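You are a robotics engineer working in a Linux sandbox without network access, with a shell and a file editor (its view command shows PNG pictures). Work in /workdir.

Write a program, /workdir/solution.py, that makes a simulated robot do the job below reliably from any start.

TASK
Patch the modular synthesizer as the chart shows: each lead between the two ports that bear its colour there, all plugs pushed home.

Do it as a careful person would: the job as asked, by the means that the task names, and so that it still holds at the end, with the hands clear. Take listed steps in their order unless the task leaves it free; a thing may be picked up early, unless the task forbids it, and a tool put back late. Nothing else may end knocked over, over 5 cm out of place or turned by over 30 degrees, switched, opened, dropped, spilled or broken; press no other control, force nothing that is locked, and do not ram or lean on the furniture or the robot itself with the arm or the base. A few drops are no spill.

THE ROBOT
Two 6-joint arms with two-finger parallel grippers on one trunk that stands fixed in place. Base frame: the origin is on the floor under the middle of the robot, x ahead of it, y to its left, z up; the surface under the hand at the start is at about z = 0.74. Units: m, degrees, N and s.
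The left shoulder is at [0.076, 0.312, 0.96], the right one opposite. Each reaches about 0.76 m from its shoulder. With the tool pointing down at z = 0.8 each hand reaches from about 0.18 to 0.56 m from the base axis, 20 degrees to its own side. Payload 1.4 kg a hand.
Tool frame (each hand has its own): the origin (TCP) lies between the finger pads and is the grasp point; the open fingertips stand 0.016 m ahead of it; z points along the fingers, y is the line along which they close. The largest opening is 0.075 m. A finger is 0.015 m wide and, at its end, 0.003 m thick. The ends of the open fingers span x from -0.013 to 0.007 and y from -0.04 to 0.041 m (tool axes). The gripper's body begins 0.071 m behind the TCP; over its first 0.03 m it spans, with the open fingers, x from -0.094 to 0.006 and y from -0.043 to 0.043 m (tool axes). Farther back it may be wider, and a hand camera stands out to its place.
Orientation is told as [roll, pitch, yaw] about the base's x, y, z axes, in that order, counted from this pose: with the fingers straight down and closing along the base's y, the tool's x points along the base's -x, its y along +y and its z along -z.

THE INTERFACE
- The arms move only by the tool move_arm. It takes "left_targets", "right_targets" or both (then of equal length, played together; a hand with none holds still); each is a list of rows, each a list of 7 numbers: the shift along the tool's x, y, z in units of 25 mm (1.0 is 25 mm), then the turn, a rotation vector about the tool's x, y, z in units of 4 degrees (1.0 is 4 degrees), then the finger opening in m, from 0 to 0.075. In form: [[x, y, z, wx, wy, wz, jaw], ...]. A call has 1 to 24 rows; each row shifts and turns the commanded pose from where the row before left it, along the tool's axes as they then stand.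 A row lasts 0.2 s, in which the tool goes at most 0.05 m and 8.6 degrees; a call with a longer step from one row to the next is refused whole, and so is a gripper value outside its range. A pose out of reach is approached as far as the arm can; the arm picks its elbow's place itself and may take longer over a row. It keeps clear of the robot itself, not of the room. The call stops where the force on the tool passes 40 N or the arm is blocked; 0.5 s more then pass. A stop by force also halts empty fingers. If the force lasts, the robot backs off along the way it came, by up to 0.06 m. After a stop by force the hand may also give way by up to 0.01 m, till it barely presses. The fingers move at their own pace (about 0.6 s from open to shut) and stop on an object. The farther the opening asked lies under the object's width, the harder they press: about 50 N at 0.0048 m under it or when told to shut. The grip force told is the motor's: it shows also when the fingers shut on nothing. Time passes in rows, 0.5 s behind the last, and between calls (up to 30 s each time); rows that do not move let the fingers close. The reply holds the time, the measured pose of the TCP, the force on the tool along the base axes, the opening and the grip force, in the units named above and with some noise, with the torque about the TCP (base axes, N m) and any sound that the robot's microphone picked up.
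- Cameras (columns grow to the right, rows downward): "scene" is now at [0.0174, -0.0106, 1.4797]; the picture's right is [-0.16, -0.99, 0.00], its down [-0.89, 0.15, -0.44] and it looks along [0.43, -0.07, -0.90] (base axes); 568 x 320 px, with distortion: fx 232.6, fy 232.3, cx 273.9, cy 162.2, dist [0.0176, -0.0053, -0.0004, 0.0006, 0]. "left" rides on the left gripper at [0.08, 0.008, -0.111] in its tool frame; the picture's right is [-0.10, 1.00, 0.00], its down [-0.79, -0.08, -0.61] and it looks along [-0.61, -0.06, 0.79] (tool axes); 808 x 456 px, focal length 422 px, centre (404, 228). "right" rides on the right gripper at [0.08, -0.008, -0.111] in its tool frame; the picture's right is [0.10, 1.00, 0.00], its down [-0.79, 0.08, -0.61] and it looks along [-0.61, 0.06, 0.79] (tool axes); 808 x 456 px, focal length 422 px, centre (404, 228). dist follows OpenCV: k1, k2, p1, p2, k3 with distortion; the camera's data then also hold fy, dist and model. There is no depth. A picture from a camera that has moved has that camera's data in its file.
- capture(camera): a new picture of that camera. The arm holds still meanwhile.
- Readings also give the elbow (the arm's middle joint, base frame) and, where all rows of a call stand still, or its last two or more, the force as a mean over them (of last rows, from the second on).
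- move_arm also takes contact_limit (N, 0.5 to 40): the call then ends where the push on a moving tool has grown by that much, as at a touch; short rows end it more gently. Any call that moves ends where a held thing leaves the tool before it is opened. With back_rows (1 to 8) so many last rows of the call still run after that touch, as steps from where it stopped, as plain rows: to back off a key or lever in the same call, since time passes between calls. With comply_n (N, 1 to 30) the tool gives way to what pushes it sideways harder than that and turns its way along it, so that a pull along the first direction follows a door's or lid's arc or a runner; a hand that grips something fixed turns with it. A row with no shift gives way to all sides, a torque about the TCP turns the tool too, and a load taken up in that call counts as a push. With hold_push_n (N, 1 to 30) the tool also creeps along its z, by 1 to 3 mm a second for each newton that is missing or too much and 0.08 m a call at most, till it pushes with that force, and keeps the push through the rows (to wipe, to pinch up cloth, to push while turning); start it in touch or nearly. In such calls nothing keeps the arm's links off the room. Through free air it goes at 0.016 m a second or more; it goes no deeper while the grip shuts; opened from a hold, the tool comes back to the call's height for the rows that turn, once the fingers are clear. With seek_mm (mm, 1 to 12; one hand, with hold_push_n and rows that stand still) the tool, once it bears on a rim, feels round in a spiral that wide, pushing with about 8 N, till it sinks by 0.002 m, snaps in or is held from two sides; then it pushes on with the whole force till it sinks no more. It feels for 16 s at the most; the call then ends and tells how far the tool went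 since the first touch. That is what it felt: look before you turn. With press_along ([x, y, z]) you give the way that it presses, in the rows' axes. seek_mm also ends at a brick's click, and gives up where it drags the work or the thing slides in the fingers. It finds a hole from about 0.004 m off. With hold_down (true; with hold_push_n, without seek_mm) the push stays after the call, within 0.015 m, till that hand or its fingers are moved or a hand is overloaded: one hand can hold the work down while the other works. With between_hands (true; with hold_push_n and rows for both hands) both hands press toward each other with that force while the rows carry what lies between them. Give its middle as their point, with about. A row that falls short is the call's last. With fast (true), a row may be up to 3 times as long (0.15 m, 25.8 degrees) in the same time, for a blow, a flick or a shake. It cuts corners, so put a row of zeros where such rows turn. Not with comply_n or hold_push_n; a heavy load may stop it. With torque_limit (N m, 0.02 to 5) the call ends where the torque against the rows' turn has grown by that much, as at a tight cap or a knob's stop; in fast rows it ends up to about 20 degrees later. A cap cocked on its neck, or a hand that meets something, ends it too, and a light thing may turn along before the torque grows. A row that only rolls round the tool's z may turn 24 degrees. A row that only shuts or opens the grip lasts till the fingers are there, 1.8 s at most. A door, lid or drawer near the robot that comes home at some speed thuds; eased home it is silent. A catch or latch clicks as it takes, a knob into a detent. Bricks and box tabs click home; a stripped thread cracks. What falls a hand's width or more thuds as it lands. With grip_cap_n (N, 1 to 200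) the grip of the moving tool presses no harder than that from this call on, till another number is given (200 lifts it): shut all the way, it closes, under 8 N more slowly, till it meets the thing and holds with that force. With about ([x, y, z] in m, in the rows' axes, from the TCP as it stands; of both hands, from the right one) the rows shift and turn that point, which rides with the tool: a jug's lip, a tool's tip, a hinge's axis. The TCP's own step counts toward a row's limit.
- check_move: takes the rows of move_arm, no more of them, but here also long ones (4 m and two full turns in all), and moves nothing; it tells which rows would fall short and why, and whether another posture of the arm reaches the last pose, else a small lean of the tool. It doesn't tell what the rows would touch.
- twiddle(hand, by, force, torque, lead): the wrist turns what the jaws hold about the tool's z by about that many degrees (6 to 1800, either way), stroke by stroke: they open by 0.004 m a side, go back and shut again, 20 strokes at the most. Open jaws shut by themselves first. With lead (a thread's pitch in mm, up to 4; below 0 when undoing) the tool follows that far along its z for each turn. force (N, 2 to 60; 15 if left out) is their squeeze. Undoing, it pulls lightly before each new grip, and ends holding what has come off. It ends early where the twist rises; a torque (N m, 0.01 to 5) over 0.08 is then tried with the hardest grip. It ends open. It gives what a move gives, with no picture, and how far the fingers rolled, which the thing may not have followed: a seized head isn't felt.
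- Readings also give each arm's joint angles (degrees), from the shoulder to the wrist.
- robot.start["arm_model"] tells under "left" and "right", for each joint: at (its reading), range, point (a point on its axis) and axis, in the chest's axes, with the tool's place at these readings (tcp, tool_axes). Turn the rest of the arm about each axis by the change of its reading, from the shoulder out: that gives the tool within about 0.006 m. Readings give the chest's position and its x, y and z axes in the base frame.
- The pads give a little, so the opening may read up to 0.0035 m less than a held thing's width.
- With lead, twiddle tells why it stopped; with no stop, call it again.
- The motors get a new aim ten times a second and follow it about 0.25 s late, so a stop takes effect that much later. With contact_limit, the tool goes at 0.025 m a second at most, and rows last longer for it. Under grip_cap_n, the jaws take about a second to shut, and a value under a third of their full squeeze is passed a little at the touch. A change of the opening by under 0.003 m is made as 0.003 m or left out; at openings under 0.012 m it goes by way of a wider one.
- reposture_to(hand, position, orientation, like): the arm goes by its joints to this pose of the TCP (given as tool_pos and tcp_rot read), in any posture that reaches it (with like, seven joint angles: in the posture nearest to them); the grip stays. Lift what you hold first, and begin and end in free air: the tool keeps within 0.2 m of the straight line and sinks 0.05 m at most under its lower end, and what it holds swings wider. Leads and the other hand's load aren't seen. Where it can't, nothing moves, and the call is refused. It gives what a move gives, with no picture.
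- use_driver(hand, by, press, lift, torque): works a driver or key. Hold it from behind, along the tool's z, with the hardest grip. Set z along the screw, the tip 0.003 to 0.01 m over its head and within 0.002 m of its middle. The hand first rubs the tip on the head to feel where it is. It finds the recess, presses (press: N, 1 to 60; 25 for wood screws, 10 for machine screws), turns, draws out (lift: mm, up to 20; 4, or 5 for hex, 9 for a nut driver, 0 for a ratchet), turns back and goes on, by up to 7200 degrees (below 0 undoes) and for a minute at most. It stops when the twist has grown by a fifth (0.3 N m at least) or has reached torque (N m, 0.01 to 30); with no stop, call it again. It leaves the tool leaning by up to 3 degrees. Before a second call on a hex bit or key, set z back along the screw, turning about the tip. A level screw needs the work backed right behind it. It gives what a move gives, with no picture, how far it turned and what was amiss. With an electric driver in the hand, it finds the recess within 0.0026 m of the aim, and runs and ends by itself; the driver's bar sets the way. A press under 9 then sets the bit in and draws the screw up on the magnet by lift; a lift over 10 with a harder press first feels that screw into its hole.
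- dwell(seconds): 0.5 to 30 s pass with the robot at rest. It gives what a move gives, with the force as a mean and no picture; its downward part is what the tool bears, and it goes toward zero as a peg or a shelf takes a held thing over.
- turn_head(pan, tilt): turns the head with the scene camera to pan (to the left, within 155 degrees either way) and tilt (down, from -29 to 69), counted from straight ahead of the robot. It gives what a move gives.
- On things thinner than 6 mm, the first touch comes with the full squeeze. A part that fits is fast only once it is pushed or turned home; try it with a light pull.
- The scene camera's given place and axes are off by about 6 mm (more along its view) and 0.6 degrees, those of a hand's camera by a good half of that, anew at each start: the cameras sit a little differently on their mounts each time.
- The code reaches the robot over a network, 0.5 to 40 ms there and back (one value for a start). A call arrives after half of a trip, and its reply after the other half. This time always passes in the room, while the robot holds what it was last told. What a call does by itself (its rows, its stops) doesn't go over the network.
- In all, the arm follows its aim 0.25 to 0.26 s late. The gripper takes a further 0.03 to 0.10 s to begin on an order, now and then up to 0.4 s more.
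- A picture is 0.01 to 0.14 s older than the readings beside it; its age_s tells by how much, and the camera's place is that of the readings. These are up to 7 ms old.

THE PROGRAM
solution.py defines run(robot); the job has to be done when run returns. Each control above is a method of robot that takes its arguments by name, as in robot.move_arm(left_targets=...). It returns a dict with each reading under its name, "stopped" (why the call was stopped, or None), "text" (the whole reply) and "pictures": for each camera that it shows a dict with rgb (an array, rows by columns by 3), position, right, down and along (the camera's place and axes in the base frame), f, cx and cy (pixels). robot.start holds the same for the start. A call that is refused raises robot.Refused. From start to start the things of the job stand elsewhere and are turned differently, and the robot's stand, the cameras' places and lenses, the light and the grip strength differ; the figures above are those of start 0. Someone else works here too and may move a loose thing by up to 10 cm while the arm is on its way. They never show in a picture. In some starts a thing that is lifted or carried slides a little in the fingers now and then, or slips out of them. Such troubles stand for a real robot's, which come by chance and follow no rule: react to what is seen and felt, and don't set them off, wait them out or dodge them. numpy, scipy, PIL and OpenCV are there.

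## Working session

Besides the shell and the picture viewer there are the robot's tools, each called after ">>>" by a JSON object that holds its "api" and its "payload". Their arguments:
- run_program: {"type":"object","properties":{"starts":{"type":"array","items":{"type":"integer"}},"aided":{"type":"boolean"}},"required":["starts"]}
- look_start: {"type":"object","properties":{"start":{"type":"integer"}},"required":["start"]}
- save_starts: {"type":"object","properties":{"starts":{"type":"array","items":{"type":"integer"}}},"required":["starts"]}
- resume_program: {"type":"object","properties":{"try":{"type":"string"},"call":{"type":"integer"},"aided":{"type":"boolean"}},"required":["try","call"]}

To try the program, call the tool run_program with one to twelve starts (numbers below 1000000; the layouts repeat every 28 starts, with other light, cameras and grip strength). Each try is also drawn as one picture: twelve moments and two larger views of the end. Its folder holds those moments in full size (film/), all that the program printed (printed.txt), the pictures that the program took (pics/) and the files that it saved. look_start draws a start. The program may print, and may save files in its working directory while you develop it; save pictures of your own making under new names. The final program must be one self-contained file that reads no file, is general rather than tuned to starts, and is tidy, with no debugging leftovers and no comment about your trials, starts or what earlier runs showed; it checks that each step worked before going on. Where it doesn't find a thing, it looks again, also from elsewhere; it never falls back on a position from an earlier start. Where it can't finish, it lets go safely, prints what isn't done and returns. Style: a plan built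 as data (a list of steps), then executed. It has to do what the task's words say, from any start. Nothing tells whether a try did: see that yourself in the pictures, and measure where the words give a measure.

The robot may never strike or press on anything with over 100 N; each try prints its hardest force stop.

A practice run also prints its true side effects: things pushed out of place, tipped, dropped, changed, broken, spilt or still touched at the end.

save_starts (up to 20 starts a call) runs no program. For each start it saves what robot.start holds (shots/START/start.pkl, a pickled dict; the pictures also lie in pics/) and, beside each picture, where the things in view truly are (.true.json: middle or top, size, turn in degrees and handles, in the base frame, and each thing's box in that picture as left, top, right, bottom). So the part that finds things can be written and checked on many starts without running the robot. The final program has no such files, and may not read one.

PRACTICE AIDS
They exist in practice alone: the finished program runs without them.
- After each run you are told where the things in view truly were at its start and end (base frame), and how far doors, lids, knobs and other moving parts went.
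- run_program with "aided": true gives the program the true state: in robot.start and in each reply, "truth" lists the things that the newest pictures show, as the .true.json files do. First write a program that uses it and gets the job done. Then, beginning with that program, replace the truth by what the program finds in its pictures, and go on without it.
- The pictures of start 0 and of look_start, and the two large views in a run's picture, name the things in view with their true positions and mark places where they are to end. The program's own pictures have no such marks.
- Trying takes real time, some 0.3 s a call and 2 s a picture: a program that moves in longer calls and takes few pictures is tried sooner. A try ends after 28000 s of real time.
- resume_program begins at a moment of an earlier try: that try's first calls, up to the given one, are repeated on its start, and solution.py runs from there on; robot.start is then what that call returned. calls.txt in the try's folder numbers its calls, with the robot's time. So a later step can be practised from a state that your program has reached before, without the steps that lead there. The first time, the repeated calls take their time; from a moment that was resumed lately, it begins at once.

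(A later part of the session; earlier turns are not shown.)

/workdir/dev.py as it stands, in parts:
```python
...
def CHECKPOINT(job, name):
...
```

```bash
cd /workdir; cat > lg.sh <<'E'
#!/bin/bash
# lg.sh RUN [FROM-pattern] : the essentials of a log
sed -n "/${2:-^=======}/,\$p" runs/$1/log.txt | grep -v '^#.*capture\|   settle\|   arrived\|   dot\|CHECKPOINT\|   travel\|   panel [a-z]* [0-9]\|^#.*dwell' | grep -v '^#.*[0-9] *$\|^#.*contact_limit.*stopped in row.*force on the tool changed' | sed 's/move_arm //; s/{.hold_push_n[^}]*}/PUSH/' | cut -c1-${3:-190}
E
chmod +x lg.sh; ./lg.sh 033_start0; echo; ./lg.sh 033_start5
```

```text
======= red
   plug red 0.94 [40] [0.2953 0.2618 0.7517] [ 0. -1. -0.]
   plug red 0.94 [41] [0.3337 0.2622 0.7521] [-0. -1.  0.]
   plug red 0.6 [22] [0.3344 0.2745 0.7518] [ 0.12  0.99 -0.  ]
   plug red 0.94 [40] [0.3342 0.2611 0.7519] [-0. -1. -0.]
   plug red 0.81 [25] [0.2955 0.2617 0.7501] [-0.01 -1.   -0.01]
   plug red 0.91 [37] [0.3344 0.2617 0.7508] [-0.01 -1.    0.01]
   plug red 0.91 [37] [0.2956 0.2616 0.7509] [ 0. -1. -0.]
   plug red 0.67 [14] [0.3345 0.2733 0.7498] [-0.  1.  0.]
   hanging 0.8 [42, 24] [ 0.014  0.005 -0.005] [-0.01 -0.07 -1.  ] true d [ 9.4  0.3 -0.6] tilt 4
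   hanging [39] [15.6  6.1 -5.6] [-0.   -0.06 -1.  ] [-23.8   1.8  29. ] true d [ 7.4 -0.6  0.4] tilt 4
   hanging [40] [16.1  9.8 -5.9] [-0.02 -0.09 -1.  ] [-1.7  1.4  3.2] true d [ 6.7 -4.6  0.8] tilt 4
   hanging [39] [16.3  9.8 -5.5] [-0.   -0.07 -1.  ] [-2.6 -0.3 -1.3] true d [ 6.7 -4.4  0.3] tilt 4
   hold left [ 6.2 -0.1 19.9] 56.4 [12.8  0.9] [11, 14] tilt 44.8 true 45 d [ 6.5 -1.7 -0.6]
   hold right [ 6.7  0.2 15.2] 56.0 [10.6 -3.3] [0, 2] tilt 43.8 true 43 d [ 4.2 -2.5 -0.4]
   short [1.9 6.4]
   short [-1.1  3.5]
   short [-1.2  0.4]
   hold left [-1.1 -0.4 25.7] 21.7 [13.8  2.4] [7, 15] tilt 10.1 true 11 d [ 7.4 -1.4 -1. ]
   hold right [ 1.3  0.1 18.9] 30.7 [ 8.7 -1. ] [4, 4] tilt 18.9 true 21 d [ 4.5 -1.7 -0.8]
   hold left [-1.1 -0.4 25.6] 22.1 [13.7  2.5] [4, 19] tilt 0.6 true 1 d [ 7.9 -3.5 -1.8]
   hold right [ 1.2 -0.  18.7] 31.6 [ 8.5 -0.9] [0, 4] tilt 13.7 true 15 d [ 5.3 -3.2 -0.8]
   tip - port [-0.9  0.4  8.4] [-0.01  0.   -1.  ]
   nose 5.5 [ 0.  -0.  -8.5]
#77 t=105.7 PUSH L 8 [0.3287, 0.136, 0.8151] F[-5.7, 3.0, 20.9] w0.0096/50.3  ['heard: snap']
   nose -1.2 True
   hold right [ 1.2 -0.  18.6] 32.5 [ 8.4 -0.8] [3, 6] tilt 1.5 true 2 d [ 7.4 -2.9 -0.3]
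TROUBLE red the plug has slid in the fingers
#94 t=123.3  L 11 [0.3307, 0.1338, 0.8471] F[0.2, -0.5, -1.6] w0.0096/50.0  ['heard: pop']
   hold left [ 2.1 -0.2 26. ] 21.4 [15.3 -0.6] [12, 5] tilt 9.4 true 9 d [ 7.9 -3.  -1. ]
   hold right [ 1.4  0.  18.3] 31.7 [ 8.2 -1.2] [4, 5] tilt 19.4 true 21 d [ 6.5 -2.  -1.5]
   hanging 0.62 [32, 30] [ 0.057 -0.018  0.014] [ 0.17  0.36 -0.92] true d [12.4 -0.5 -3.8] tilt 24
   hanging [41] [ 58.  -17.2  13.2] [ 0.02  0.07 -1.  ] [-10.7  -0.2  38.4] true d [ 9.2 -5.1 -4. ] tilt 24
   hanging [30] [ 58.8 -14.8  13.8] [-0.    0.01 -1.  ] [-4.2  0.5  1.9] true d [ 8.2 -8.2 -4.7] tilt 24
   hanging [34] [ 62.  -11.1  12.2] [ 0.11  0.23 -0.97] [-1.7  0.1  2. ] true d [ 6.3 -9.3 -2.6] tilt 24
   hold left [ 2.2 -0.2 26.1] 21.4 [15.4 -0.6] [11, 10] tilt 9.7 true 9 d [ 7.6 -2.2 -1.4]
   hold right [ 9.1  0.1 17.6] 36.4 [12.3 -7.2] [7, 7] tilt 24.0 true 21 d [ 4.4 -3.1 -0.1]
   short [1.4]
   hold left [ 2.2 -0.1 26.1] 21.9 [15.4 -0.5] [11, 8] tilt 10.2 true 9 d [ 8.3 -1.6 -1.3]
   hold right [ 7.7  0.  18.6] 26.6 [11.1 -7.5] [10, 12] tilt 14.5 true 15 d [ 5.3 -2.  -1.1]
   hold left [ 2.4 -0.2 26.1] 21.4 [15.4 -0.8] [10, 15] tilt 0.4 true 1 d [ 8.5 -3.2 -1.2]
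   hold right [ 8.  -0.1 18.1] 26.2 [10.7 -8. ] [6, 13] tilt 8.0 true 9 d [ 6.8 -2.9 -1.4]
   tip - port [-2.2 -0.6 10.1] [ 0.01 -0.   -1.  ]
   nose 8.0 [-0.2 -0.3 -6. ]
#137 t=174.0 PUSH L 8 [0.3305, 0.1333, 0.8173] F[-2.0, 1.5, 17.1] w0.0096/50.1  ['heard: snap']
   nose -0.6 True
   hold right [ 7.8 -0.  18.4] 26.2 [10.9 -7.8] [0, 13] tilt 0.2 true 1 d [ 8.2 -3.3 -0.7]
   tip - port [-0.1  0.4  9.2] [ 0. -0. -1.]
   nose 7.6 [ 0.8 -0.4 -6.4]
#148 t=186.0 PUSH R 8 [0.3647, 0.0761, 0.805] F[-3.7, -3.7, 21.1] w0.0097/49.9  ['heard: snap']
   nose -2.6 True
======= orange
   plug orange 0.92 [43] [0.3656 0.2603 0.7512] [-0.   -1.   -0.01]
   plug orange 0.9 [44] [0.4039 0.2608 0.7521] [ 0.01 -1.    0.01]
   plug orange 0.67 [16] [0.3655 0.2706 0.7517] [-0.02  1.   -0.  ]
   plug orange 0.75 [40] [0.3659 0.2596 0.753 ] [-0. -1. -0.]
   plug orange 0.54 [16] [0.3659 0.2705 0.7516] [-0.01  1.   -0.  ]
   plug orange 0.5 [16] [0.404  0.2478 0.7519] [-0.15 -0.99  0.  ]
   plug orange 0.68 [35] [0.3661 0.2597 0.7511] [ 0.03 -1.   -0.02]
   plug orange 0.64 [16] [0.4043 0.247  0.7524] [-0.11 -0.99 -0.  ]
TROUBLE orange the orange plug is no longer there
   plug orange 0.92 [43] [0.3659 0.2592 0.7519] [ 0.01 -1.    0.01]
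   plug orange 0.92 [43] [0.4043 0.2596 0.7518] [-0.01 -1.    0.  ]
   plug orange 0.8 [40] [0.366  0.2599 0.7524] [ 0. -1. -0.]
   plug orange 0.7 [35] [0.3663 0.2609 0.7516] [ 0.   -1.   -0.02]
   plug orange 0.6 [27] [0.4052 0.2612 0.7516] [-0.01 -1.   -0.01]
   hanging 0.58 [14, 42] [ 0.022 -0.    -0.009] [ 0.07  0.08 -0.99] true d [ 15.    9.8 -10. ] tilt 3
   hanging [32] [ 21.5   5.4 -16.1] [ 0.06 -0.01 -1.  ] [-16.3   0.6  40.1] true d [14.9  3.1 -3.4] tilt 3
   hanging [31] [ 25.8   8.5 -17.5] [ 0.06 -0.01 -1.  ] [-2.6 -2.   4.1] true d [10.6 -0.1 -2. ] tilt 3
   hanging [37] [ 27.2  10.8 -18.6] [ 0.06 -0.02 -1.  ] [0.  0.1 3.7] true d [ 9.2 -2.5 -0.8] tilt 3
   hold left [ 6.2 -0.4 20.3] 56.1 [13.1  1.1] [13, 16] tilt 44.3 true 44 d [ 8.2 -2.1 -0.8]
   hold right [ 9.2 -0.  20.9] 58.0 [15.9  0.5] [18, 16] tilt 46.2 true 46 d [ 5.5 -3.  -0.7]
   short [ 0.6 -1. ]
   hold left [ 0.4 -0.1 25.3] 26.8 [13.8  2.1] [13, 16] tilt 15.4 true 17 d [ 9.2 -1.8 -1.2]
   hold right [ 0.9  0.  27.6] 25.9 [16.2  2.4] [18, 15] tilt 14.3 true 15 d [ 7.  -2.5 -1.8]
   hold left [ 0.  -0.4 25.1] 27.7 [13.5  2.5] [8, 19] tilt 1.0 true 2 d [ 8.8 -3.6 -1.5]
   hold right [ 1.1 -0.  28. ] 26.4 [16.6  2.5] [20, 11] tilt 8.8 true 8 d [ 8.  -4.6 -0.5]
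   tip - port [-0.7  1.1  9.5] [-0.01  0.01 -1.  ]
   nose 13.3 [ 0.5 -0.7 -0.7]
#208 t=260.6 PUSH L 4 [0.3639, 0.132, 0.8165] F[-0.6, 0.1, 4.8] w0.0096/49.9 stopped in row 4 (left hand): it sank and bears again, or is held from two sides; the commanded pose is now th ['
   nose 0.3 True
   hold right [ 1.3 -0.1 27.2] 25.4 [16.   1.8] [18, 12] tilt 0.7 true 0 d [ 8.1 -1.7 -1.5]
   tip - port [-5.  -0.6 12.4] [ 0.    0.01 -1.  ]
   nose 7.9 [ 0.3 -0.5 -6.1]
#219 t=272.8 PUSH R 8 [0.317, 0.0436, 0.811] F[-5.2, -6.4, 20.1] w0.0097/50.2  ['heard: snap']
   nose -2.0 True
======= yellow
   search: no pose in reach is clear
   plug yellow 0.94 [42] [ 0.3742 -0.2516  0.7512] [0. 1. 0.]
   plug yellow 0.91 [42] [ 0.3355 -0.252   0.7514] [-0.03  1.    0.  ]
   plug yellow 0.71 [12] [ 0.3358 -0.265   0.7515] [ 0. -1.  0.]
   plug yellow 0.7 [18] [ 0.3742 -0.2588  0.7514] [ 0.01 -1.    0.  ]
   plug yellow 0.92 [40] [ 0.3358 -0.2527  0.7508] [-0.02  1.   -0.01]
   plug yellow 0.64 [13] [ 0.336  -0.2636  0.751 ] [ 0.01 -1.   -0.  ]
   plug yellow 0.64 [21] [ 0.374  -0.2442  0.7515] [-0.09  1.    0.  ]
   plug yellow 0.94 [40] [ 0.3364 -0.2542  0.7529] [-0.01  1.   -0.01]
   plug yellow 0.89 [36] [ 0.3753 -0.2534  0.7516] [-0.01  1.   -0.  ]
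#240 t=304.4  L 19 [0.2988, -0.1375, 1.0316] F[-2.4, 3.1, -1.2] w0.04/0.1  ['left hand out of reach, approached as far as the arm can: row 19 (row 19: the arm would meet the other arm; short
TROUBLE yellow a move was stopped or fell short

======= red
   plug red 0.94 [40] [0.35   0.2515 0.7521] [-0.08 -1.   -0.  ]
   plug red 0.93 [41] [0.3879 0.2475 0.7521] [-0.12 -0.99 -0.  ]
   plug red 0.64 [21] [0.3512 0.2596 0.7519] [ 0.24  0.97 -0.  ]
   plug red 0.57 [21] [0.3901 0.2594 0.7519] [ 0.25  0.97 -0.  ]
   plug red 0.94 [40] [0.3511 0.2536 0.7514] [-0.11 -0.99 -0.01]
   plug red 0.66 [19] [0.3879 0.24   0.752 ] [-0.25 -0.97  0.  ]
   plug red 0.91 [38] [0.3521 0.2538 0.7493] [-0.08 -1.   -0.01]
   plug red 0.89 [36] [0.39   0.2499 0.7529] [-0.11 -0.99  0.  ]
   plug red 0.66 [13] [0.3527 0.2666 0.7512] [-0.04  1.    0.  ]
#41 t=64.3  R 20 [0.3055, 0.1379, 1.0378] F[-2.2, -4.0, -1.6] w0.0399/0.1  ['right hand out of reach, approached as far as the arm can: row 19 (row 19: the arm would meet the other arm; shor
TROUBLE red a move was stopped or fell short
#45 t=67.7  R 2 [0.3057, 0.138, 1.0379] F[-0.9, -2.3, -0.7] w0.0399/0.1  ['right hand out of reach, approached as far as the arm can: row 1 (row 1: the arm would meet the other arm; short by
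TROUBLE red a move was stopped or fell short
#49 t=71.3  R 2 [0.3057, 0.138, 1.0379] F[-1.1, -2.1, -0.5] w0.0399/0.0  ['right hand out of reach, approached as far as the arm can: row 1 (row 1: the arm would meet the other arm; short by
TROUBLE red a move was stopped or fell short
```

```bash
cd /workdir && wc -l src/*.py dev.py x1.py mk.sh lib.py && cat mk.sh x1.py dev.py lib.py lg.sh
```

```text
  134 src/a_geom.py
  125 src/b_panel.py
  170 src/c_arm.py
  321 src/d_plug.py
   83 src/e_chart.py
  281 src/f_rig.py
  403 src/g_job.py
   72 dev.py
    8 x1.py
    2 mk.sh
   23 lib.py
 1622 total
#!/bin/bash
cat src/*.py dev.py "$@" > solution.py

def run(robot):
    job = Job(Counted(robot))
    job.calibrate(); job.read_chart(); CHECKPOINT(job, 'ready')
    for colour in job.leads:
        LOG('=======', colour)
        job.patch(colour)
        job.rest(); job.rig.picture('scene'); CHECKPOINT(job, 'after_' + colour)
import pickle, time, os
_log = None
def LOG(*a):
    global _log
    if _log is None: _log = open('log.txt', 'w')
    print(*a, file=_log, flush=True)
class Counted:
    def __init__(self, robot, n=0): self._r = robot; self.n = n; self.start = robot.start; self.Refused = robot.Refused; self.truth = None
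    def __getattr__(self, k):
        f = getattr(self._r, k)
        def g(**kw):
            r = f(**kw); self.n += 1
            if k == 'capture':
                self.truth = (self.truth or [])[-40:] + list(r.get('truth') or [])
                LOG(f'#{self.n} capture', kw['camera'])
            elif 'time' in r:
                hs = [h for h in HANDS if h + '_targets' in kw]
                extra = [l[:150] for l in r['text'].split('\n') if not l.startswith(('left_', 'right_', 'left joints', 'right joints', 'chest', 'head', 'time', 'stopped'))]
                LOG(f'#{self.n} {k} t={r["time"]}', {a: b for a, b in kw.items() if 'targets' not in a and a != 'press_along'} or '',
                    *[f"{h[0].upper()} {len(kw[h + '_targets'])} {r[h + '_tool_pos']} F{r[h + '_ft_force']} w{r[h + '_gripper_width']}/{r[h + '_gripper_force']}" for h in hs], (r['stopped'] or '')[:110], extra or '')
            return r
        return g
def KEEP(rig, view, tag, *plugs):
    """saves a view with its pose and plugs for later study"""
    name = f'v{rig.robot.n:04d}_{tag}'
    while os.path.exists(name + '.pkl'): name += '+'
    ok, png = cv2.imencode('.jpg', view.rgb[..., ::-1], [1, 97])
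    pickle.dump(dict(jpg=png, pose=view.pose, f=view.f, c=view.c, dist=view.dist, cast=view.cast, plugs=plugs,
                     tools=[(h.pose, h.width) for h in rig.hands], cams=[h.link.camera_in_tool() for h in rig.hands],
                     panel=rig.calibration.panel() if rig.calibration.rough else None), open(name + '.pkl', 'wb'))
def CHECKPOINT(job, name):
    rig = job.rig; robot = rig.robot; rig.robot = None; sheet = rig.panel.sheet; rig.panel.sheet = None; reply = rig.reply
    rig.reply = {k: v for k, v in reply.items() if k != 'pictures'}
    import io
    class P(pickle.Pickler):
        def reducer_override(self, o):
            if isinstance(o, type) and globals().get(o.__name__) is o: return str, ('CLS' + o.__name__,)
            return NotImplemented
    def flat(o): return {k: v for k, v in o.__dict__.items()}
    st = dict(n=robot.n, start={k: v for k, v in robot.start.items()}, reply=rig.reply, chart=rig.chart,
              hands=[({k: v for k, v in flat(h).items() if k not in ('rig', 'link')}, flat(h.link)) for h in rig.hands],
              cal={k: v for k, v in flat(rig.calibration).items() if k != 'linkages'}, panel={k: v for k, v in flat(rig.panel).items() if k != 'sheet'},
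              calibrated=rig.calibrated, job={k: ({c: h.name for c, h in v.items()} if k == 'nearest' else v) for k, v in flat(job).items() if k not in ('rig', 'hands', 'troubles')})
    st['start'] = dict(st['start'], pictures={k: dict(p, rgb=p['rgb'][:8, :8]) for k, p in st['start']['pictures'].items()})
    pickle.dump(st, open(f'ck_{robot.n}_{name}.pkl', 'wb')); LOG('CHECKPOINT', name, robot.n)
    rig.robot, rig.panel.sheet, rig.reply = robot, sheet, reply
def restore(robot, path):
    st = pickle.load(open(path, 'rb'))
    r = Counted(robot, st['n']); r.start = st['start']; job = Job(r); rig = job.rig; rig.reply = st['reply']; rig.chart = st['chart']
    for h, (d, l) in zip(rig.hands, st['hands']): h.__dict__.update(d); h.link.__dict__.update(l)
    rig.calibration.__dict__.update(st['cal']); rig.panel.__dict__.update(st['panel']); job.__dict__.update(st['job'])
    rig.calibrated = st.get('calibrated', True); job.nearest = {c: rig.hands[HANDS.index(n)] for c, n in job.nearest.items()}
    return job
def draw_plug(view, plug, im=None, col=(255, 0, 255), S=1):
    im = view.rgb.copy() if im is None else im
    off, _, s = outline(view.pose[:3, 3], *plug)
    for uv in view.project(np.vstack([plug[0] + s[:, None] * plug[1] + off, tip_of(plug)])):
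        if np.all(np.abs(uv) < 5000): cv2.circle(im, tuple(np.round((uv + .5) * S - .5).astype(int).tolist()), 1, col, -1)
    return im
def TRUTH(rig, colour, hand):
    c = middle(carried(hand.pose, hand.held)); w = carried(hand.pose, hand.held)[1]
    ts = [t for t in rig.robot.truth or [] if t['name'].startswith(colour + ' plug') and np.linalg.norm(np.array(t['centre']) - c) < 0.03]
    return '' if not ts else f"tilt {np.degrees(np.arccos(-w[2])):.1f} true {ts[-1].get('tilt')} d {np.round((np.array(ts[-1]['centre']) - c) * 1000, 1)}"
def TRUE(rig, colour, plug):
    c = middle(plug)
    ts = [t for t in rig.robot.truth or [] if t['name'].startswith(colour + ' plug') and np.linalg.norm(np.array(t['centre']) - c) < 0.04]
    return '' if not ts else f"true d {np.round((np.array(ts[-1]['centre']) - c) * 1000, 1)} tilt {ts[-1].get('tilt')}"
def DEV_TROUBLE(job):
    job.troubles = getattr(job, 'troubles', 0) + 1
    CHECKPOINT(job, 'trouble')
    if job.troubles >= MAX_TROUBLES: raise SystemExit
MAX_TROUBLES = 3
import glob, pickle
src = ''.join(open(f).read() for f in sorted(glob.glob('/workdir/src/*.py'))) + open('/workdir/dev.py').read()
exec(src)
LOG = print
def KEEP(*a): pass
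np.set_printoptions(precision=3, suppress=True, linewidth=170)
class Fake:
    Refused = Exception; start = None
def make_view(rgb, pose, f, c, dist):
    d = dict(rgb=rgb, right=pose[:3, 0], down=pose[:3, 1], along=pose[:3, 2], position=pose[:3, 3], f=f[0], fy=f[1], cx=c[0] + .5, cy=c[1] + .5)
    if dist is not None: d['dist'] = dist
    return View(d)
def load_view(path):
    d = pickle.load(open(path, 'rb'))
    if isinstance(d, tuple): return make_view(*d[:5])
    v = make_view(cv2.imdecode(d['jpg'], 1)[..., ::-1], d['pose'], d['f'], d['c'], d['dist']); v.cast = d['cast']; v.meta = d
    return v
def old_job(s):
    st = pickle.load(open(f'/workdir/runs/024_start{s}/ck_survey.pkl', 'rb')); r = Fake(); r.start = st['start']; job = Job(r); rig = job.rig; rig.reply = st['reply']
    for h in rig.hands: h.link.__dict__.update(st['hands'][h.name][2]); h.commanded = h.told
    rig.calibration.__dict__.update(st['cal']); rig.panel.__dict__.update(st['panel'])
    v = load_view(f'/workdir/runs/024_start{s}/scene.pkl'); rig.chart = stood_on_table(find_chart(v)[1], v.pose[:3, 3])
    return job
#!/bin/bash
# lg.sh RUN [FROM-pattern] : the essentials of a log
sed -n "/${2:-^=======}/,\$p" runs/$1/log.txt | grep -v '^#.*capture\|   settle\|   arrived\|   dot\|CHECKPOINT\|   travel\|   panel [a-z]* [0-9]\|^#.*dwell' | grep -v '^#.*[0-9] *$\|^#.*contact_limit.*stopped in row.*force on the tool changed' | sed 's/move_arm //; s/{.hold_push_n[^}]*}/PUSH/' | cut -c1-${3:-190}
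```

```bash
cd /workdir && cat src/a_geom.py src/b_panel.py src/c_arm.py
```

```text
import numpy as np
import cv2
from scipy.interpolate import interp1d
from scipy.optimize import least_squares
from scipy.spatial.transform import Rotation

cv2.setNumThreads(1)

HANDS = ('left', 'right')
UP = np.array([0.0, 0.0, 1.0])


# ---------------------------------------------------------------- geometry

def unit(v):
    return np.asarray(v, float) / max(np.linalg.norm(v), 1e-12)


def turn(rotvec):
    return cv2.Rodrigues(np.asarray(rotvec, float))[0]


def rotvec(R):
    return Rotation.from_matrix(R).as_rotvec()


def frame(R=None, p=(0, 0, 0)):
    T = np.eye(4)
    T[:3, :3] = np.eye(3) if R is None else R
    T[:3, 3] = p
    return T


def inverse(T):
    return frame(T[:3, :3].T, -T[:3, :3].T @ T[:3, 3])


def apply(T, points):
    return np.asarray(points, float) @ T[:3, :3].T + T[:3, 3]


def nudge(x):
    """The small motion given by a shift and a rotation vector."""
    return frame(turn(x[3:6]), x[:3])


def gap(A, B):
    """Distance (m) and angle (degrees) between two poses."""
    return (np.linalg.norm(A[:3, 3] - B[:3, 3]),
            np.degrees(np.linalg.norm(rotvec(A[:3, :3].T @ B[:3, :3]))))


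def tool_axes(roll, pitch, yaw):
    angles = Rotation.from_euler('xyz', [roll, pitch, yaw], degrees=True)
    return angles.as_matrix() @ np.diag([-1.0, 1.0, -1.0])


def tool_pose(reply, hand):
    return frame(tool_axes(*reply[hand + '_tcp_rot']), reply[hand + '_tool_pos'])


class View:
    """A picture with its camera; pose is the best estimate of where the camera truly was."""

    def __init__(self, picture):
        self.rgb = np.ascontiguousarray(picture['rgb'])
        self.gray = cv2.cvtColor(self.rgb, cv2.COLOR_RGB2GRAY).astype(np.float32)
        axes = np.array([picture['right'], picture['down'], picture['along']]).T
        self.told = frame(Rotation.from_matrix(axes).as_matrix(), picture['position'])
        self.pose = self.told.copy()
        self.f = np.array([picture['f'], picture.get('fy', picture['f'])], float)
        self.c = np.array([picture['cx'], picture['cy']], float) - 0.5
        self.dist = np.array(picture['dist'], float) if 'dist' in picture else None
        self.size = np.array(self.gray.shape[::-1])
        self.cast, self.white, self.maps = np.array([0.03, 0.08], np.float32), 200.0, {}

    def pixels(self, local):
        """Pixels of points given in the camera's frame."""
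        xy = local[..., :2] / np.maximum(local[..., 2:], 1e-3)
        if self.dist is not None:
            k1, k2, p1, p2, k3 = self.dist
            xy = np.clip(xy, -2, 2)
            x, y = xy[..., 0], xy[..., 1]
            r2 = x * x + y * y
            k = 1 + r2 * (k1 + r2 * (k2 + r2 * k3))
            xy = np.stack([x * k + 2 * p1 * x * y + p2 * (r2 + 2 * x * x),
                           y * k + p1 * (r2 + 2 * y * y) + 2 * p2 * x * y], -1)
        return xy * self.f + self.c

    def project(self, points):
        return self.pixels(apply(inverse(self.pose), points))

    def inside(self, uv, margin=0):
        return np.all((uv >= margin) & (uv <= self.size - 1 - margin), -1)

    def rays(self, uv):
        xy = (np.asarray(uv, float) - self.c) / self.f
        return np.concatenate([xy, np.ones_like(xy[..., :1])], -1) @ self.pose[:3, :3].T

    def on_level(self, uv, z):
        rays = self.rays(uv)
        return self.pose[:3, 3] + rays * (z - self.pose[2, 3]) / rays[..., 2:]


def sample(image, uv):
    """Bilinear values of an image at pixel places of any shape."""
    flat = np.asarray(uv, np.float32).reshape(-1, 2)
    n = len(flat)
    grid = np.zeros((-(-n // 1024) * 1024, 2), np.float32)
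    grid[:n] = flat
    out = cv2.remap(image, grid.reshape(-1, 1024, 2), None, cv2.INTER_LINEAR, borderMode=cv2.BORDER_REPLICATE)
    return out.reshape((-1,) + image.shape[2:])[:n].reshape(np.shape(uv)[:-1] + image.shape[2:])


class Sheet:
    """A raster on a plane: rows run along the plane's x, columns along its y."""

    def __init__(self, x0, x1, y0, y1, pitch):
        self.origin, self.pitch = np.array([x0, y0]), pitch
        x, y = np.meshgrid(np.arange(x0, x1, pitch), np.arange(y0, y1, pitch), indexing='ij')
        self.points = np.stack([x, y, 0 * x], -1).astype(np.float32)

    def index(self, xy):
        return np.round((np.asarray(xy)[..., :2] - self.origin) / self.pitch).astype(int)

    def place(self, index):
        return self.origin + np.asarray(index) * self.pitch

    def draw(self, view, image, plane_in_camera):
        """The image as it falls on the plane, and where it does."""
        local = apply(plane_in_camera, self.points)
        uv = view.pixels(local).astype(np.float32)
        seen = view.inside(uv) & (local[..., 2] > 0.02)
        return cv2.remap(image, uv, None, cv2.INTER_LINEAR, borderMode=cv2.BORDER_REPLICATE), seen


# ---------------------------------------------------------------- the synthesizer's panel
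# Panel frame: the origin is in the middle of the front row of ports, x to the back, y to the left.

TABLE_Z = 0.74
PANEL_Z = TABLE_Z + 0.048
PORT_PITCH, ROW_PITCH = 0.0304, 0.036
PORTS = {(row, col): np.array([row * ROW_PITCH, (4.5 - col) * PORT_PITCH, 0.0])
         for row in range(2) for col in range(10)}
MODULE_TINTS = np.array([(215, 208, 190), (235, 208, 110), (190, 208, 208), (200, 215, 155), (235, 190, 160)])


def panel_sketch(points):
    """The rough look of the synthesizer from above, at points of the panel frame."""
    x, y = points[..., 0], points[..., 1]
    rgb = np.empty(x.shape + (3,), np.float32)
    rgb[:] = (70, 55, 45)
    face = (x > -0.024) & (x < 0.104) & (abs(y) < 5 * PORT_PITCH)
    rgb[face] = MODULE_TINTS[np.clip((2.5 - y / (2 * PORT_PITCH)).astype(int), 0, 4)][face]
    across = y % PORT_PITCH - PORT_PITCH / 2
    for row, radius in ((0, 0.0057), (ROW_PITCH, 0.0057), (0.075, 0.009)):
        rgb[face & (np.hypot(x - row, across) < radius)] = 55
    return rgb


def opponent(rgb):
    """Log brightness and two colour differences, which a colour cast only shifts."""
    r, g, b = np.moveaxis(np.log(rgb.astype(np.float32) + 12), -1, 0)
    return np.stack([(r + g + b) / 3, 3 * (r - g), 1.5 * (g - b)], -1)


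def find_panel_roughly(view):
    """The best match of the sketch in a picture: (score, panel pose)."""
    sheet = Sheet(0.10, 0.65, -0.42, 0.42, 0.003)
    rgb, _ = sheet.draw(view, view.rgb, inverse(view.pose) @ frame(p=(0, 0, PANEL_Z)))
    look = cv2.GaussianBlur(opponent(rgb), (0, 0), 1.0)
    stamp = Sheet(-0.029, 0.109, -0.162, 0.162, sheet.pitch)
    sketch = cv2.GaussianBlur(opponent(panel_sketch(stamp.points)), (0, 0), 1.0)
    best = (-1.0, None)
    for yaw in np.radians(np.arange(-45, 46, 3)):
        spin = frame(turn(UP * yaw), (0.37, 0, 0)) @ frame(p=(-0.37, 0, 0))
        cells = (apply(spin, sheet.points)[..., :2] - sheet.origin) / sheet.pitch
        turned = cv2.remap(look, cells[..., ::-1].astype(np.float32), None, cv2.INTER_LINEAR,
                           borderMode=cv2.BORDER_REPLICATE)
        _, score, _, (col, row) = cv2.minMaxLoc(cv2.matchTemplate(turned, sketch, cv2.TM_CCOEFF_NORMED))
        if score > best[0]:
            best = (score, spin @ frame(p=(*(sheet.place((row, col)) - stamp.origin), PANEL_Z)))
    return best


def peak(scores):
    """The highest score of a map and its place to a fraction of a cell; no score on the map's rim."""
    _, top, _, (col, row) = cv2.minMaxLoc(scores)
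    if not (0 < row < scores.shape[0] - 1 and 0 < col < scores.shape[1] - 1):
        return 0.0, np.zeros(2)
    lines = scores[row - 1:row + 2, col], scores[row, col - 1:col + 2]
    return top, np.array([row, col]) + [(a - c) / min(2 * (a - 2 * b + c), -1e-6) for a, b, c in lines]


def fit_plane_pose(view, guess, points, uv, trust):
    """The plane's pose in the camera from its points and their pixels, and which of them agree."""
    def misses(x, keep=slice(None)):
        return view.pixels(apply(guess @ nudge(x), points[keep])) - uv[keep]

    def solve(keep):
        return least_squares(lambda x: np.r_[misses(x, keep).ravel(), x[:3] * 30, x[3:] * trust], np.zeros(6),
                             loss='soft_l1', f_scale=0.4, x_scale=[0.01] * 3 + [0.05] * 3).x

    keep = np.linalg.norm(misses(solve(slice(None))), axis=1) < 2.0
    if keep.sum() >= 4:
        x = solve(keep)
        return guess @ nudge(x), np.linalg.norm(misses(x), axis=1) < 1.2
    return guess, keep


class Panel:
    """Follows the panel in the hand cameras' pictures, by its ports and by the print learnt from a clear view."""

    def __init__(self):
        self.sheet = Sheet(-0.055, 0.130, -0.185, 0.185, 0.0005)
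        ring = np.min([np.hypot(*np.moveaxis(self.sheet.points[..., :2] - p[:2], -1, 0)) for p in PORTS.values()], 0)
        self.face = cv2.GaussianBlur(np.where(ring < 0.0057, 60, 200).astype(np.float32), (0, 0), 1.2)
        self.marks = [(p[:2], (0.008, 0.008)) for p in PORTS.values()]
        self.learnt = False

    def learn(self, view, in_camera):
        self.face = self.sheet.draw(view, view.gray, in_camera)[0]
        self.marks += [(p[:2] - (0.0125, 0), (0.005, 0.013)) for p in PORTS.values()]
        self.marks += [(np.array([0.095, p[1]]), (0.005, 0.012)) for p in PORTS.values() if p[0] == 0]
        self.marks += [(np.array([-0.022, k * 2 * PORT_PITCH + PORT_PITCH]), (0.005, 0.011)) for k in range(-2, 2)]
        self.learnt = True

    def match(self, view, in_camera, reach):
        """Marks found within reach of where they are expected: their places and their shifts on the plane."""
        gray, seen = self.sheet.draw(view, view.gray, in_camera)
        margin = int(reach / self.sheet.pitch)
        places, shifts = [], []
        for centre, half in self.marks:
            (r0, c0), (r1, c1) = self.sheet.index(centre - half), self.sheet.index(centre + half) + 1
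            if not seen[r0:r1, c0:c1].all():
                continue
            window = gray[r0 - margin:r1 + margin, c0 - margin:c1 + margin]
            score, at = peak(cv2.matchTemplate(window, self.face[r0:r1, c0:c1], cv2.TM_CCOEFF_NORMED))
            if score > (0.7 if self.learnt else 0.55):
                places.append([*centre, 0])
                shifts.append([*((at - margin) * self.sheet.pitch), 0])
        return np.array(places).reshape(-1, 3), np.array(shifts).reshape(-1, 3)

    def locate(self, view, guess, trusted):
        """The panel's pose in the camera and the marks that bear it out; or None. A trusted guess has its tilt right."""
        pose = guess
        for reach in (0.014, 0.006, 0.003):
            places, shifts = self.match(view, pose, reach)
            if len(places) < 7:
                return None
            apart = np.linalg.norm(shifts[:, None] - shifts[None], axis=2)
            alike = apart < 0.002 + 0.08 * np.linalg.norm(places[:, None] - places[None], axis=2)
            keep = alike.mean(1) > 0.6 * alike.mean(1).max()
            places, uv = places[keep], view.pixels(apply(pose, places + shifts))[keep]
            pose, agree = fit_plane_pose(view, guess if trusted else pose, places, uv, 40 if trusted else 6)
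            if agree.sum() < 7:
                return None
        printed = ~np.isin(places[agree, 0], (0, ROW_PITCH))
        return (pose, places[agree]) if printed.sum() >= 3 or not self.learnt else None


# ---------------------------------------------------------------- the arms' true geometry

FINGER_TIP = np.array([0.006, 0.0013, 0.016])      # the corner that the camera sees, beyond half the opening
LINK_MASSES = (1.0, 1.0, 0.45, 0.4, 0.9)
SAG_PER_NM = np.radians([0, 0.05, 0.05, 0.3, 0.6, 0])


class Linkage:
    """One arm's joints. The true angles differ from the read ones by offsets and by sag."""

    def __init__(self, start, hand):
        model = start['arm_model'][hand]
        chest = frame(np.array(start['chest axes']).T, start['chest position'])
        self.used = [i for i, axis in enumerate(model['axis']) if np.linalg.norm(axis) > 0.5]
        self.rest = np.radians(model['at'])[self.used]
        self.limits = np.radians(model['range'])[self.used]
        self.pivots = apply(chest, np.array(model['point'])[self.used])
        self.axes = np.array([unit(chest[:3, :3] @ model['axis'][i]) for i in self.used])
        axes = Rotation.from_matrix(np.array(model['tool_axes']).T).as_matrix()
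        self.tool = chest @ frame(axes, model['tcp'])
        self.camera = inverse(tool_pose(start, hand)) @ View(start['pictures'][hand]).told
        self.offsets, self.mount, self.base = np.zeros((3, 6))

    def seat(self):
        """How the whole arm truly stands off its told place."""
        return frame(p=self.pivots[0]) @ nudge(self.base) @ frame(p=-self.pivots[0])

    def chain(self, q, seat=np.eye(4)):
        R, t, pivots, axes = seat[:3, :3], seat[:3, 3], [], []
        for pivot, axis, angle in zip(self.pivots, self.axes, q - self.rest):
            pivots.append(R @ pivot + t)
            axes.append(R @ axis)
            R = R @ turn(axis * angle)
            t = pivots[-1] - R @ pivot
        return frame(R, t) @ self.tool, np.array(pivots), np.array(axes)

    def sag(self, q):
        tool, pivots, axes = self.chain(q)
        centres = np.array([(pivots[1] + pivots[2]) / 2, (pivots[2] + pivots[3]) / 2, pivots[3], pivots[4],
                            apply(tool, (-0.04, 0, -0.1))])
        weights = np.outer(LINK_MASSES, -9.8 * UP)
        borne = np.array([2, 3, 3, 4, 6])[None] > np.arange(6)[:, None]
        moments = np.cross(centres[None] - pivots[:, None], weights[None]) * borne[..., None]
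        return SAG_PER_NM * np.einsum('jmk,jk->j', moments, axes)

    def solve(self, pose, q):
        """Joint angles near q for a tool pose, whether or not they are in range; None if there are none."""
        for _ in range(40):
            tool, pivots, axes = self.chain(q)
            error = np.r_[pose[:3, 3] - tool[:3, 3], 0.2 * rotvec(pose[:3, :3] @ tool[:3, :3].T)]
            if np.abs(error).max() < 2e-5:
                return q
            J = np.vstack([np.cross(axes, tool[:3, 3] - pivots).T, 0.2 * axes.T])
            step = np.linalg.solve(J.T @ J + 1e-6 * np.eye(6), J.T @ error)
            q = np.clip(q + step * min(1, 0.5 / np.abs(step).max()), self.limits[:, 0] - 0.5, self.limits[:, 1] + 0.5)
        return None

    def angles_for(self, true_pose, q):
        """The angles that are read when the tool truly has this pose."""
        pose = inverse(self.seat()) @ true_pose
        for seed in (q, *(np.r_[q[:5], roll] for roll in (0, -1.5, 1.5))):
            found = self.solve(pose, seed)
            if found is not None:
                return found - self.offsets - self.sag(found)
        return None

    def true_pose(self, q):
        return self.chain(q + self.offsets + self.sag(q), self.seat())[0]

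    def camera_in_tool(self):
        return self.camera @ nudge(self.mount)

    def slack(self, q):
        """Degrees left to the nearest joint limit."""
        if q is None:
            return -90.0
        return np.degrees(np.minimum(q - self.limits[:, 0], self.limits[:, 1] - q).min())


def find_finger_tips(views, camera, opening):
    """The pixels of both open fingertips, from pictures of one hand with different backgrounds."""
    lightest = np.max([v.rgb.max(2) / np.percentile(v.gray, 80) for v in views], 0).astype(np.float32)
    tips = []
    for side in (-1, 1):
        corner = (FINGER_TIP + (0, opening / 2, 0)) * (1, side, 1)
        expected = views[0].pixels(apply(inverse(camera), corner))
        grid = np.stack(np.meshgrid(np.arange(-32, 32, 0.25), np.arange(-30, 55, 0.25)), -1) + expected
        patch = sample(lightest, grid)
        dark = (patch < (np.percentile(patch[-60:], 15) + np.percentile(patch[:60], 30)) / 2).astype(np.uint8)
        _, labels = cv2.connectedComponents(dark)
        finger = labels == np.bincount(labels[-1], weights=dark[-1]).argmax()
        top = np.flatnonzero(finger.sum(1) >= 8)[0]
        cap = np.flatnonzero(finger[top + 10])
        if top < 4 or not 8 < len(cap) < 60:
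            return None
        tips.append((corner, np.array([grid[0, cap, 0].mean(), grid[top, 0, 1]])))
    return tips


def twist_columns(points, pivots, axes):
    """How points move per radian about each axis: shape (points, 3, axes)."""
    return np.cross(axes[None], points[:, None] - pivots[None]).transpose(0, 2, 1)


def motion_columns(points, pose):
    """How points move with a small shift and turn along the axes of a pose: shape (points, 3, 6)."""
    shifts = np.broadcast_to(pose[:3, :3], (len(points), 3, 3))
    return np.concatenate([shifts, twist_columns(points, np.tile(pose[:3, 3], (3, 1)), pose[:3, :3].T)], 2)


class Calibration:
    """Fits the arms' joint offsets, seats and camera mounts, and the panel's pose, to all sightings of the panel."""
    ARM_SPREAD = np.r_[np.radians([0.4, 0.4, 0.4, 3, 3, 3]), [0.003] * 3, np.radians([0.3] * 3),
                       [0.002] * 3, np.radians([0.6] * 3)]
    PANEL_SPREAD = np.r_[0.008, 0.008, 0.0005, np.radians([0.1, 0.1, 2])]

    def __init__(self, linkages):
        self.linkages = linkages
        self.sightings, self.tips = [], {hand: [] for hand in HANDS}
        self.rough, self.x = [], np.zeros(36)

    def place_panel(self, pose):
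        """The panel stands at a new place, about here."""
        yaw = np.arctan2(pose[1, 0], pose[0, 0])
        self.rough.append(frame(turn(UP * yaw), (*pose[:2, 3], PANEL_Z)))
        self.x = np.r_[self.x, np.zeros(6)]

    def panel(self, k=-1):
        return self.rough[k] @ nudge(self.x[36:].reshape(-1, 6)[k])

    def add(self, hand, q, in_camera, places):
        values, vectors = np.linalg.eigh(np.cov(places[:, :2].T))
        spokes = np.c_[(vectors * np.sqrt(2 * np.abs(values))).T, [0, 0]]
        points = places.mean(0) + np.vstack([spokes, -spokes])
        self.sightings.append((hand, q + self.linkages[hand].sag(q), len(self.rough) - 1,
                               points, apply(in_camera, points)))

    def equations(self):
        """Weighted linear equations (A, b) for a correction of all unknowns."""
        for hand, q, k, points, seen in self.sightings:
            link, first = self.linkages[hand], 18 * HANDS.index(hand)
            tool, pivots, axes = link.chain(q + link.offsets, link.seat())
            camera = tool @ link.camera_in_tool()
            seen, due = apply(camera, seen), apply(self.panel(k), points)
            A = np.zeros((len(points), 3, len(self.x)))
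            A[..., first:first + 18] = np.concatenate([twist_columns(seen, pivots, axes), motion_columns(seen, camera),
                                                       motion_columns(seen, frame(p=link.pivots[0]))], 2)
            A[..., 36 + 6 * k:42 + 6 * k] = -motion_columns(due, self.panel(k))
            scale = np.hypot(0.001, np.std(due - seen))
            yield A.reshape(-1, len(self.x)) / scale, (due - seen).ravel() / scale
        for hand, tips in self.tips.items():
            camera, first = self.linkages[hand].camera_in_tool(), 18 * HANDS.index(hand) + 6
            for corner, ray in tips:
                local = apply(inverse(camera), corner)
                across = np.c_[np.eye(2), -ray] / 0.0002
                A = np.zeros((2, len(self.x)))
                A[:, first:first + 6] = across @ motion_columns(local[None], frame())[0]
                yield A, across @ local

    def fit(self, rounds=3):
        weights = 1 / np.r_[self.ARM_SPREAD, self.ARM_SPREAD, np.tile(self.PANEL_SPREAD, len(self.rough))]
        for _ in range(rounds):
            As, bs = zip((np.diag(weights), -self.x * weights), *self.equations())
            A = np.vstack(As)
            self.x = self.x + np.linalg.solve(A.T @ A, A.T @ np.concatenate(bs))
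            for hand, own in zip(HANDS, self.x[:36].reshape(2, 3, 6)):
                link = self.linkages[hand]
                link.offsets, link.mount, link.base = own
```

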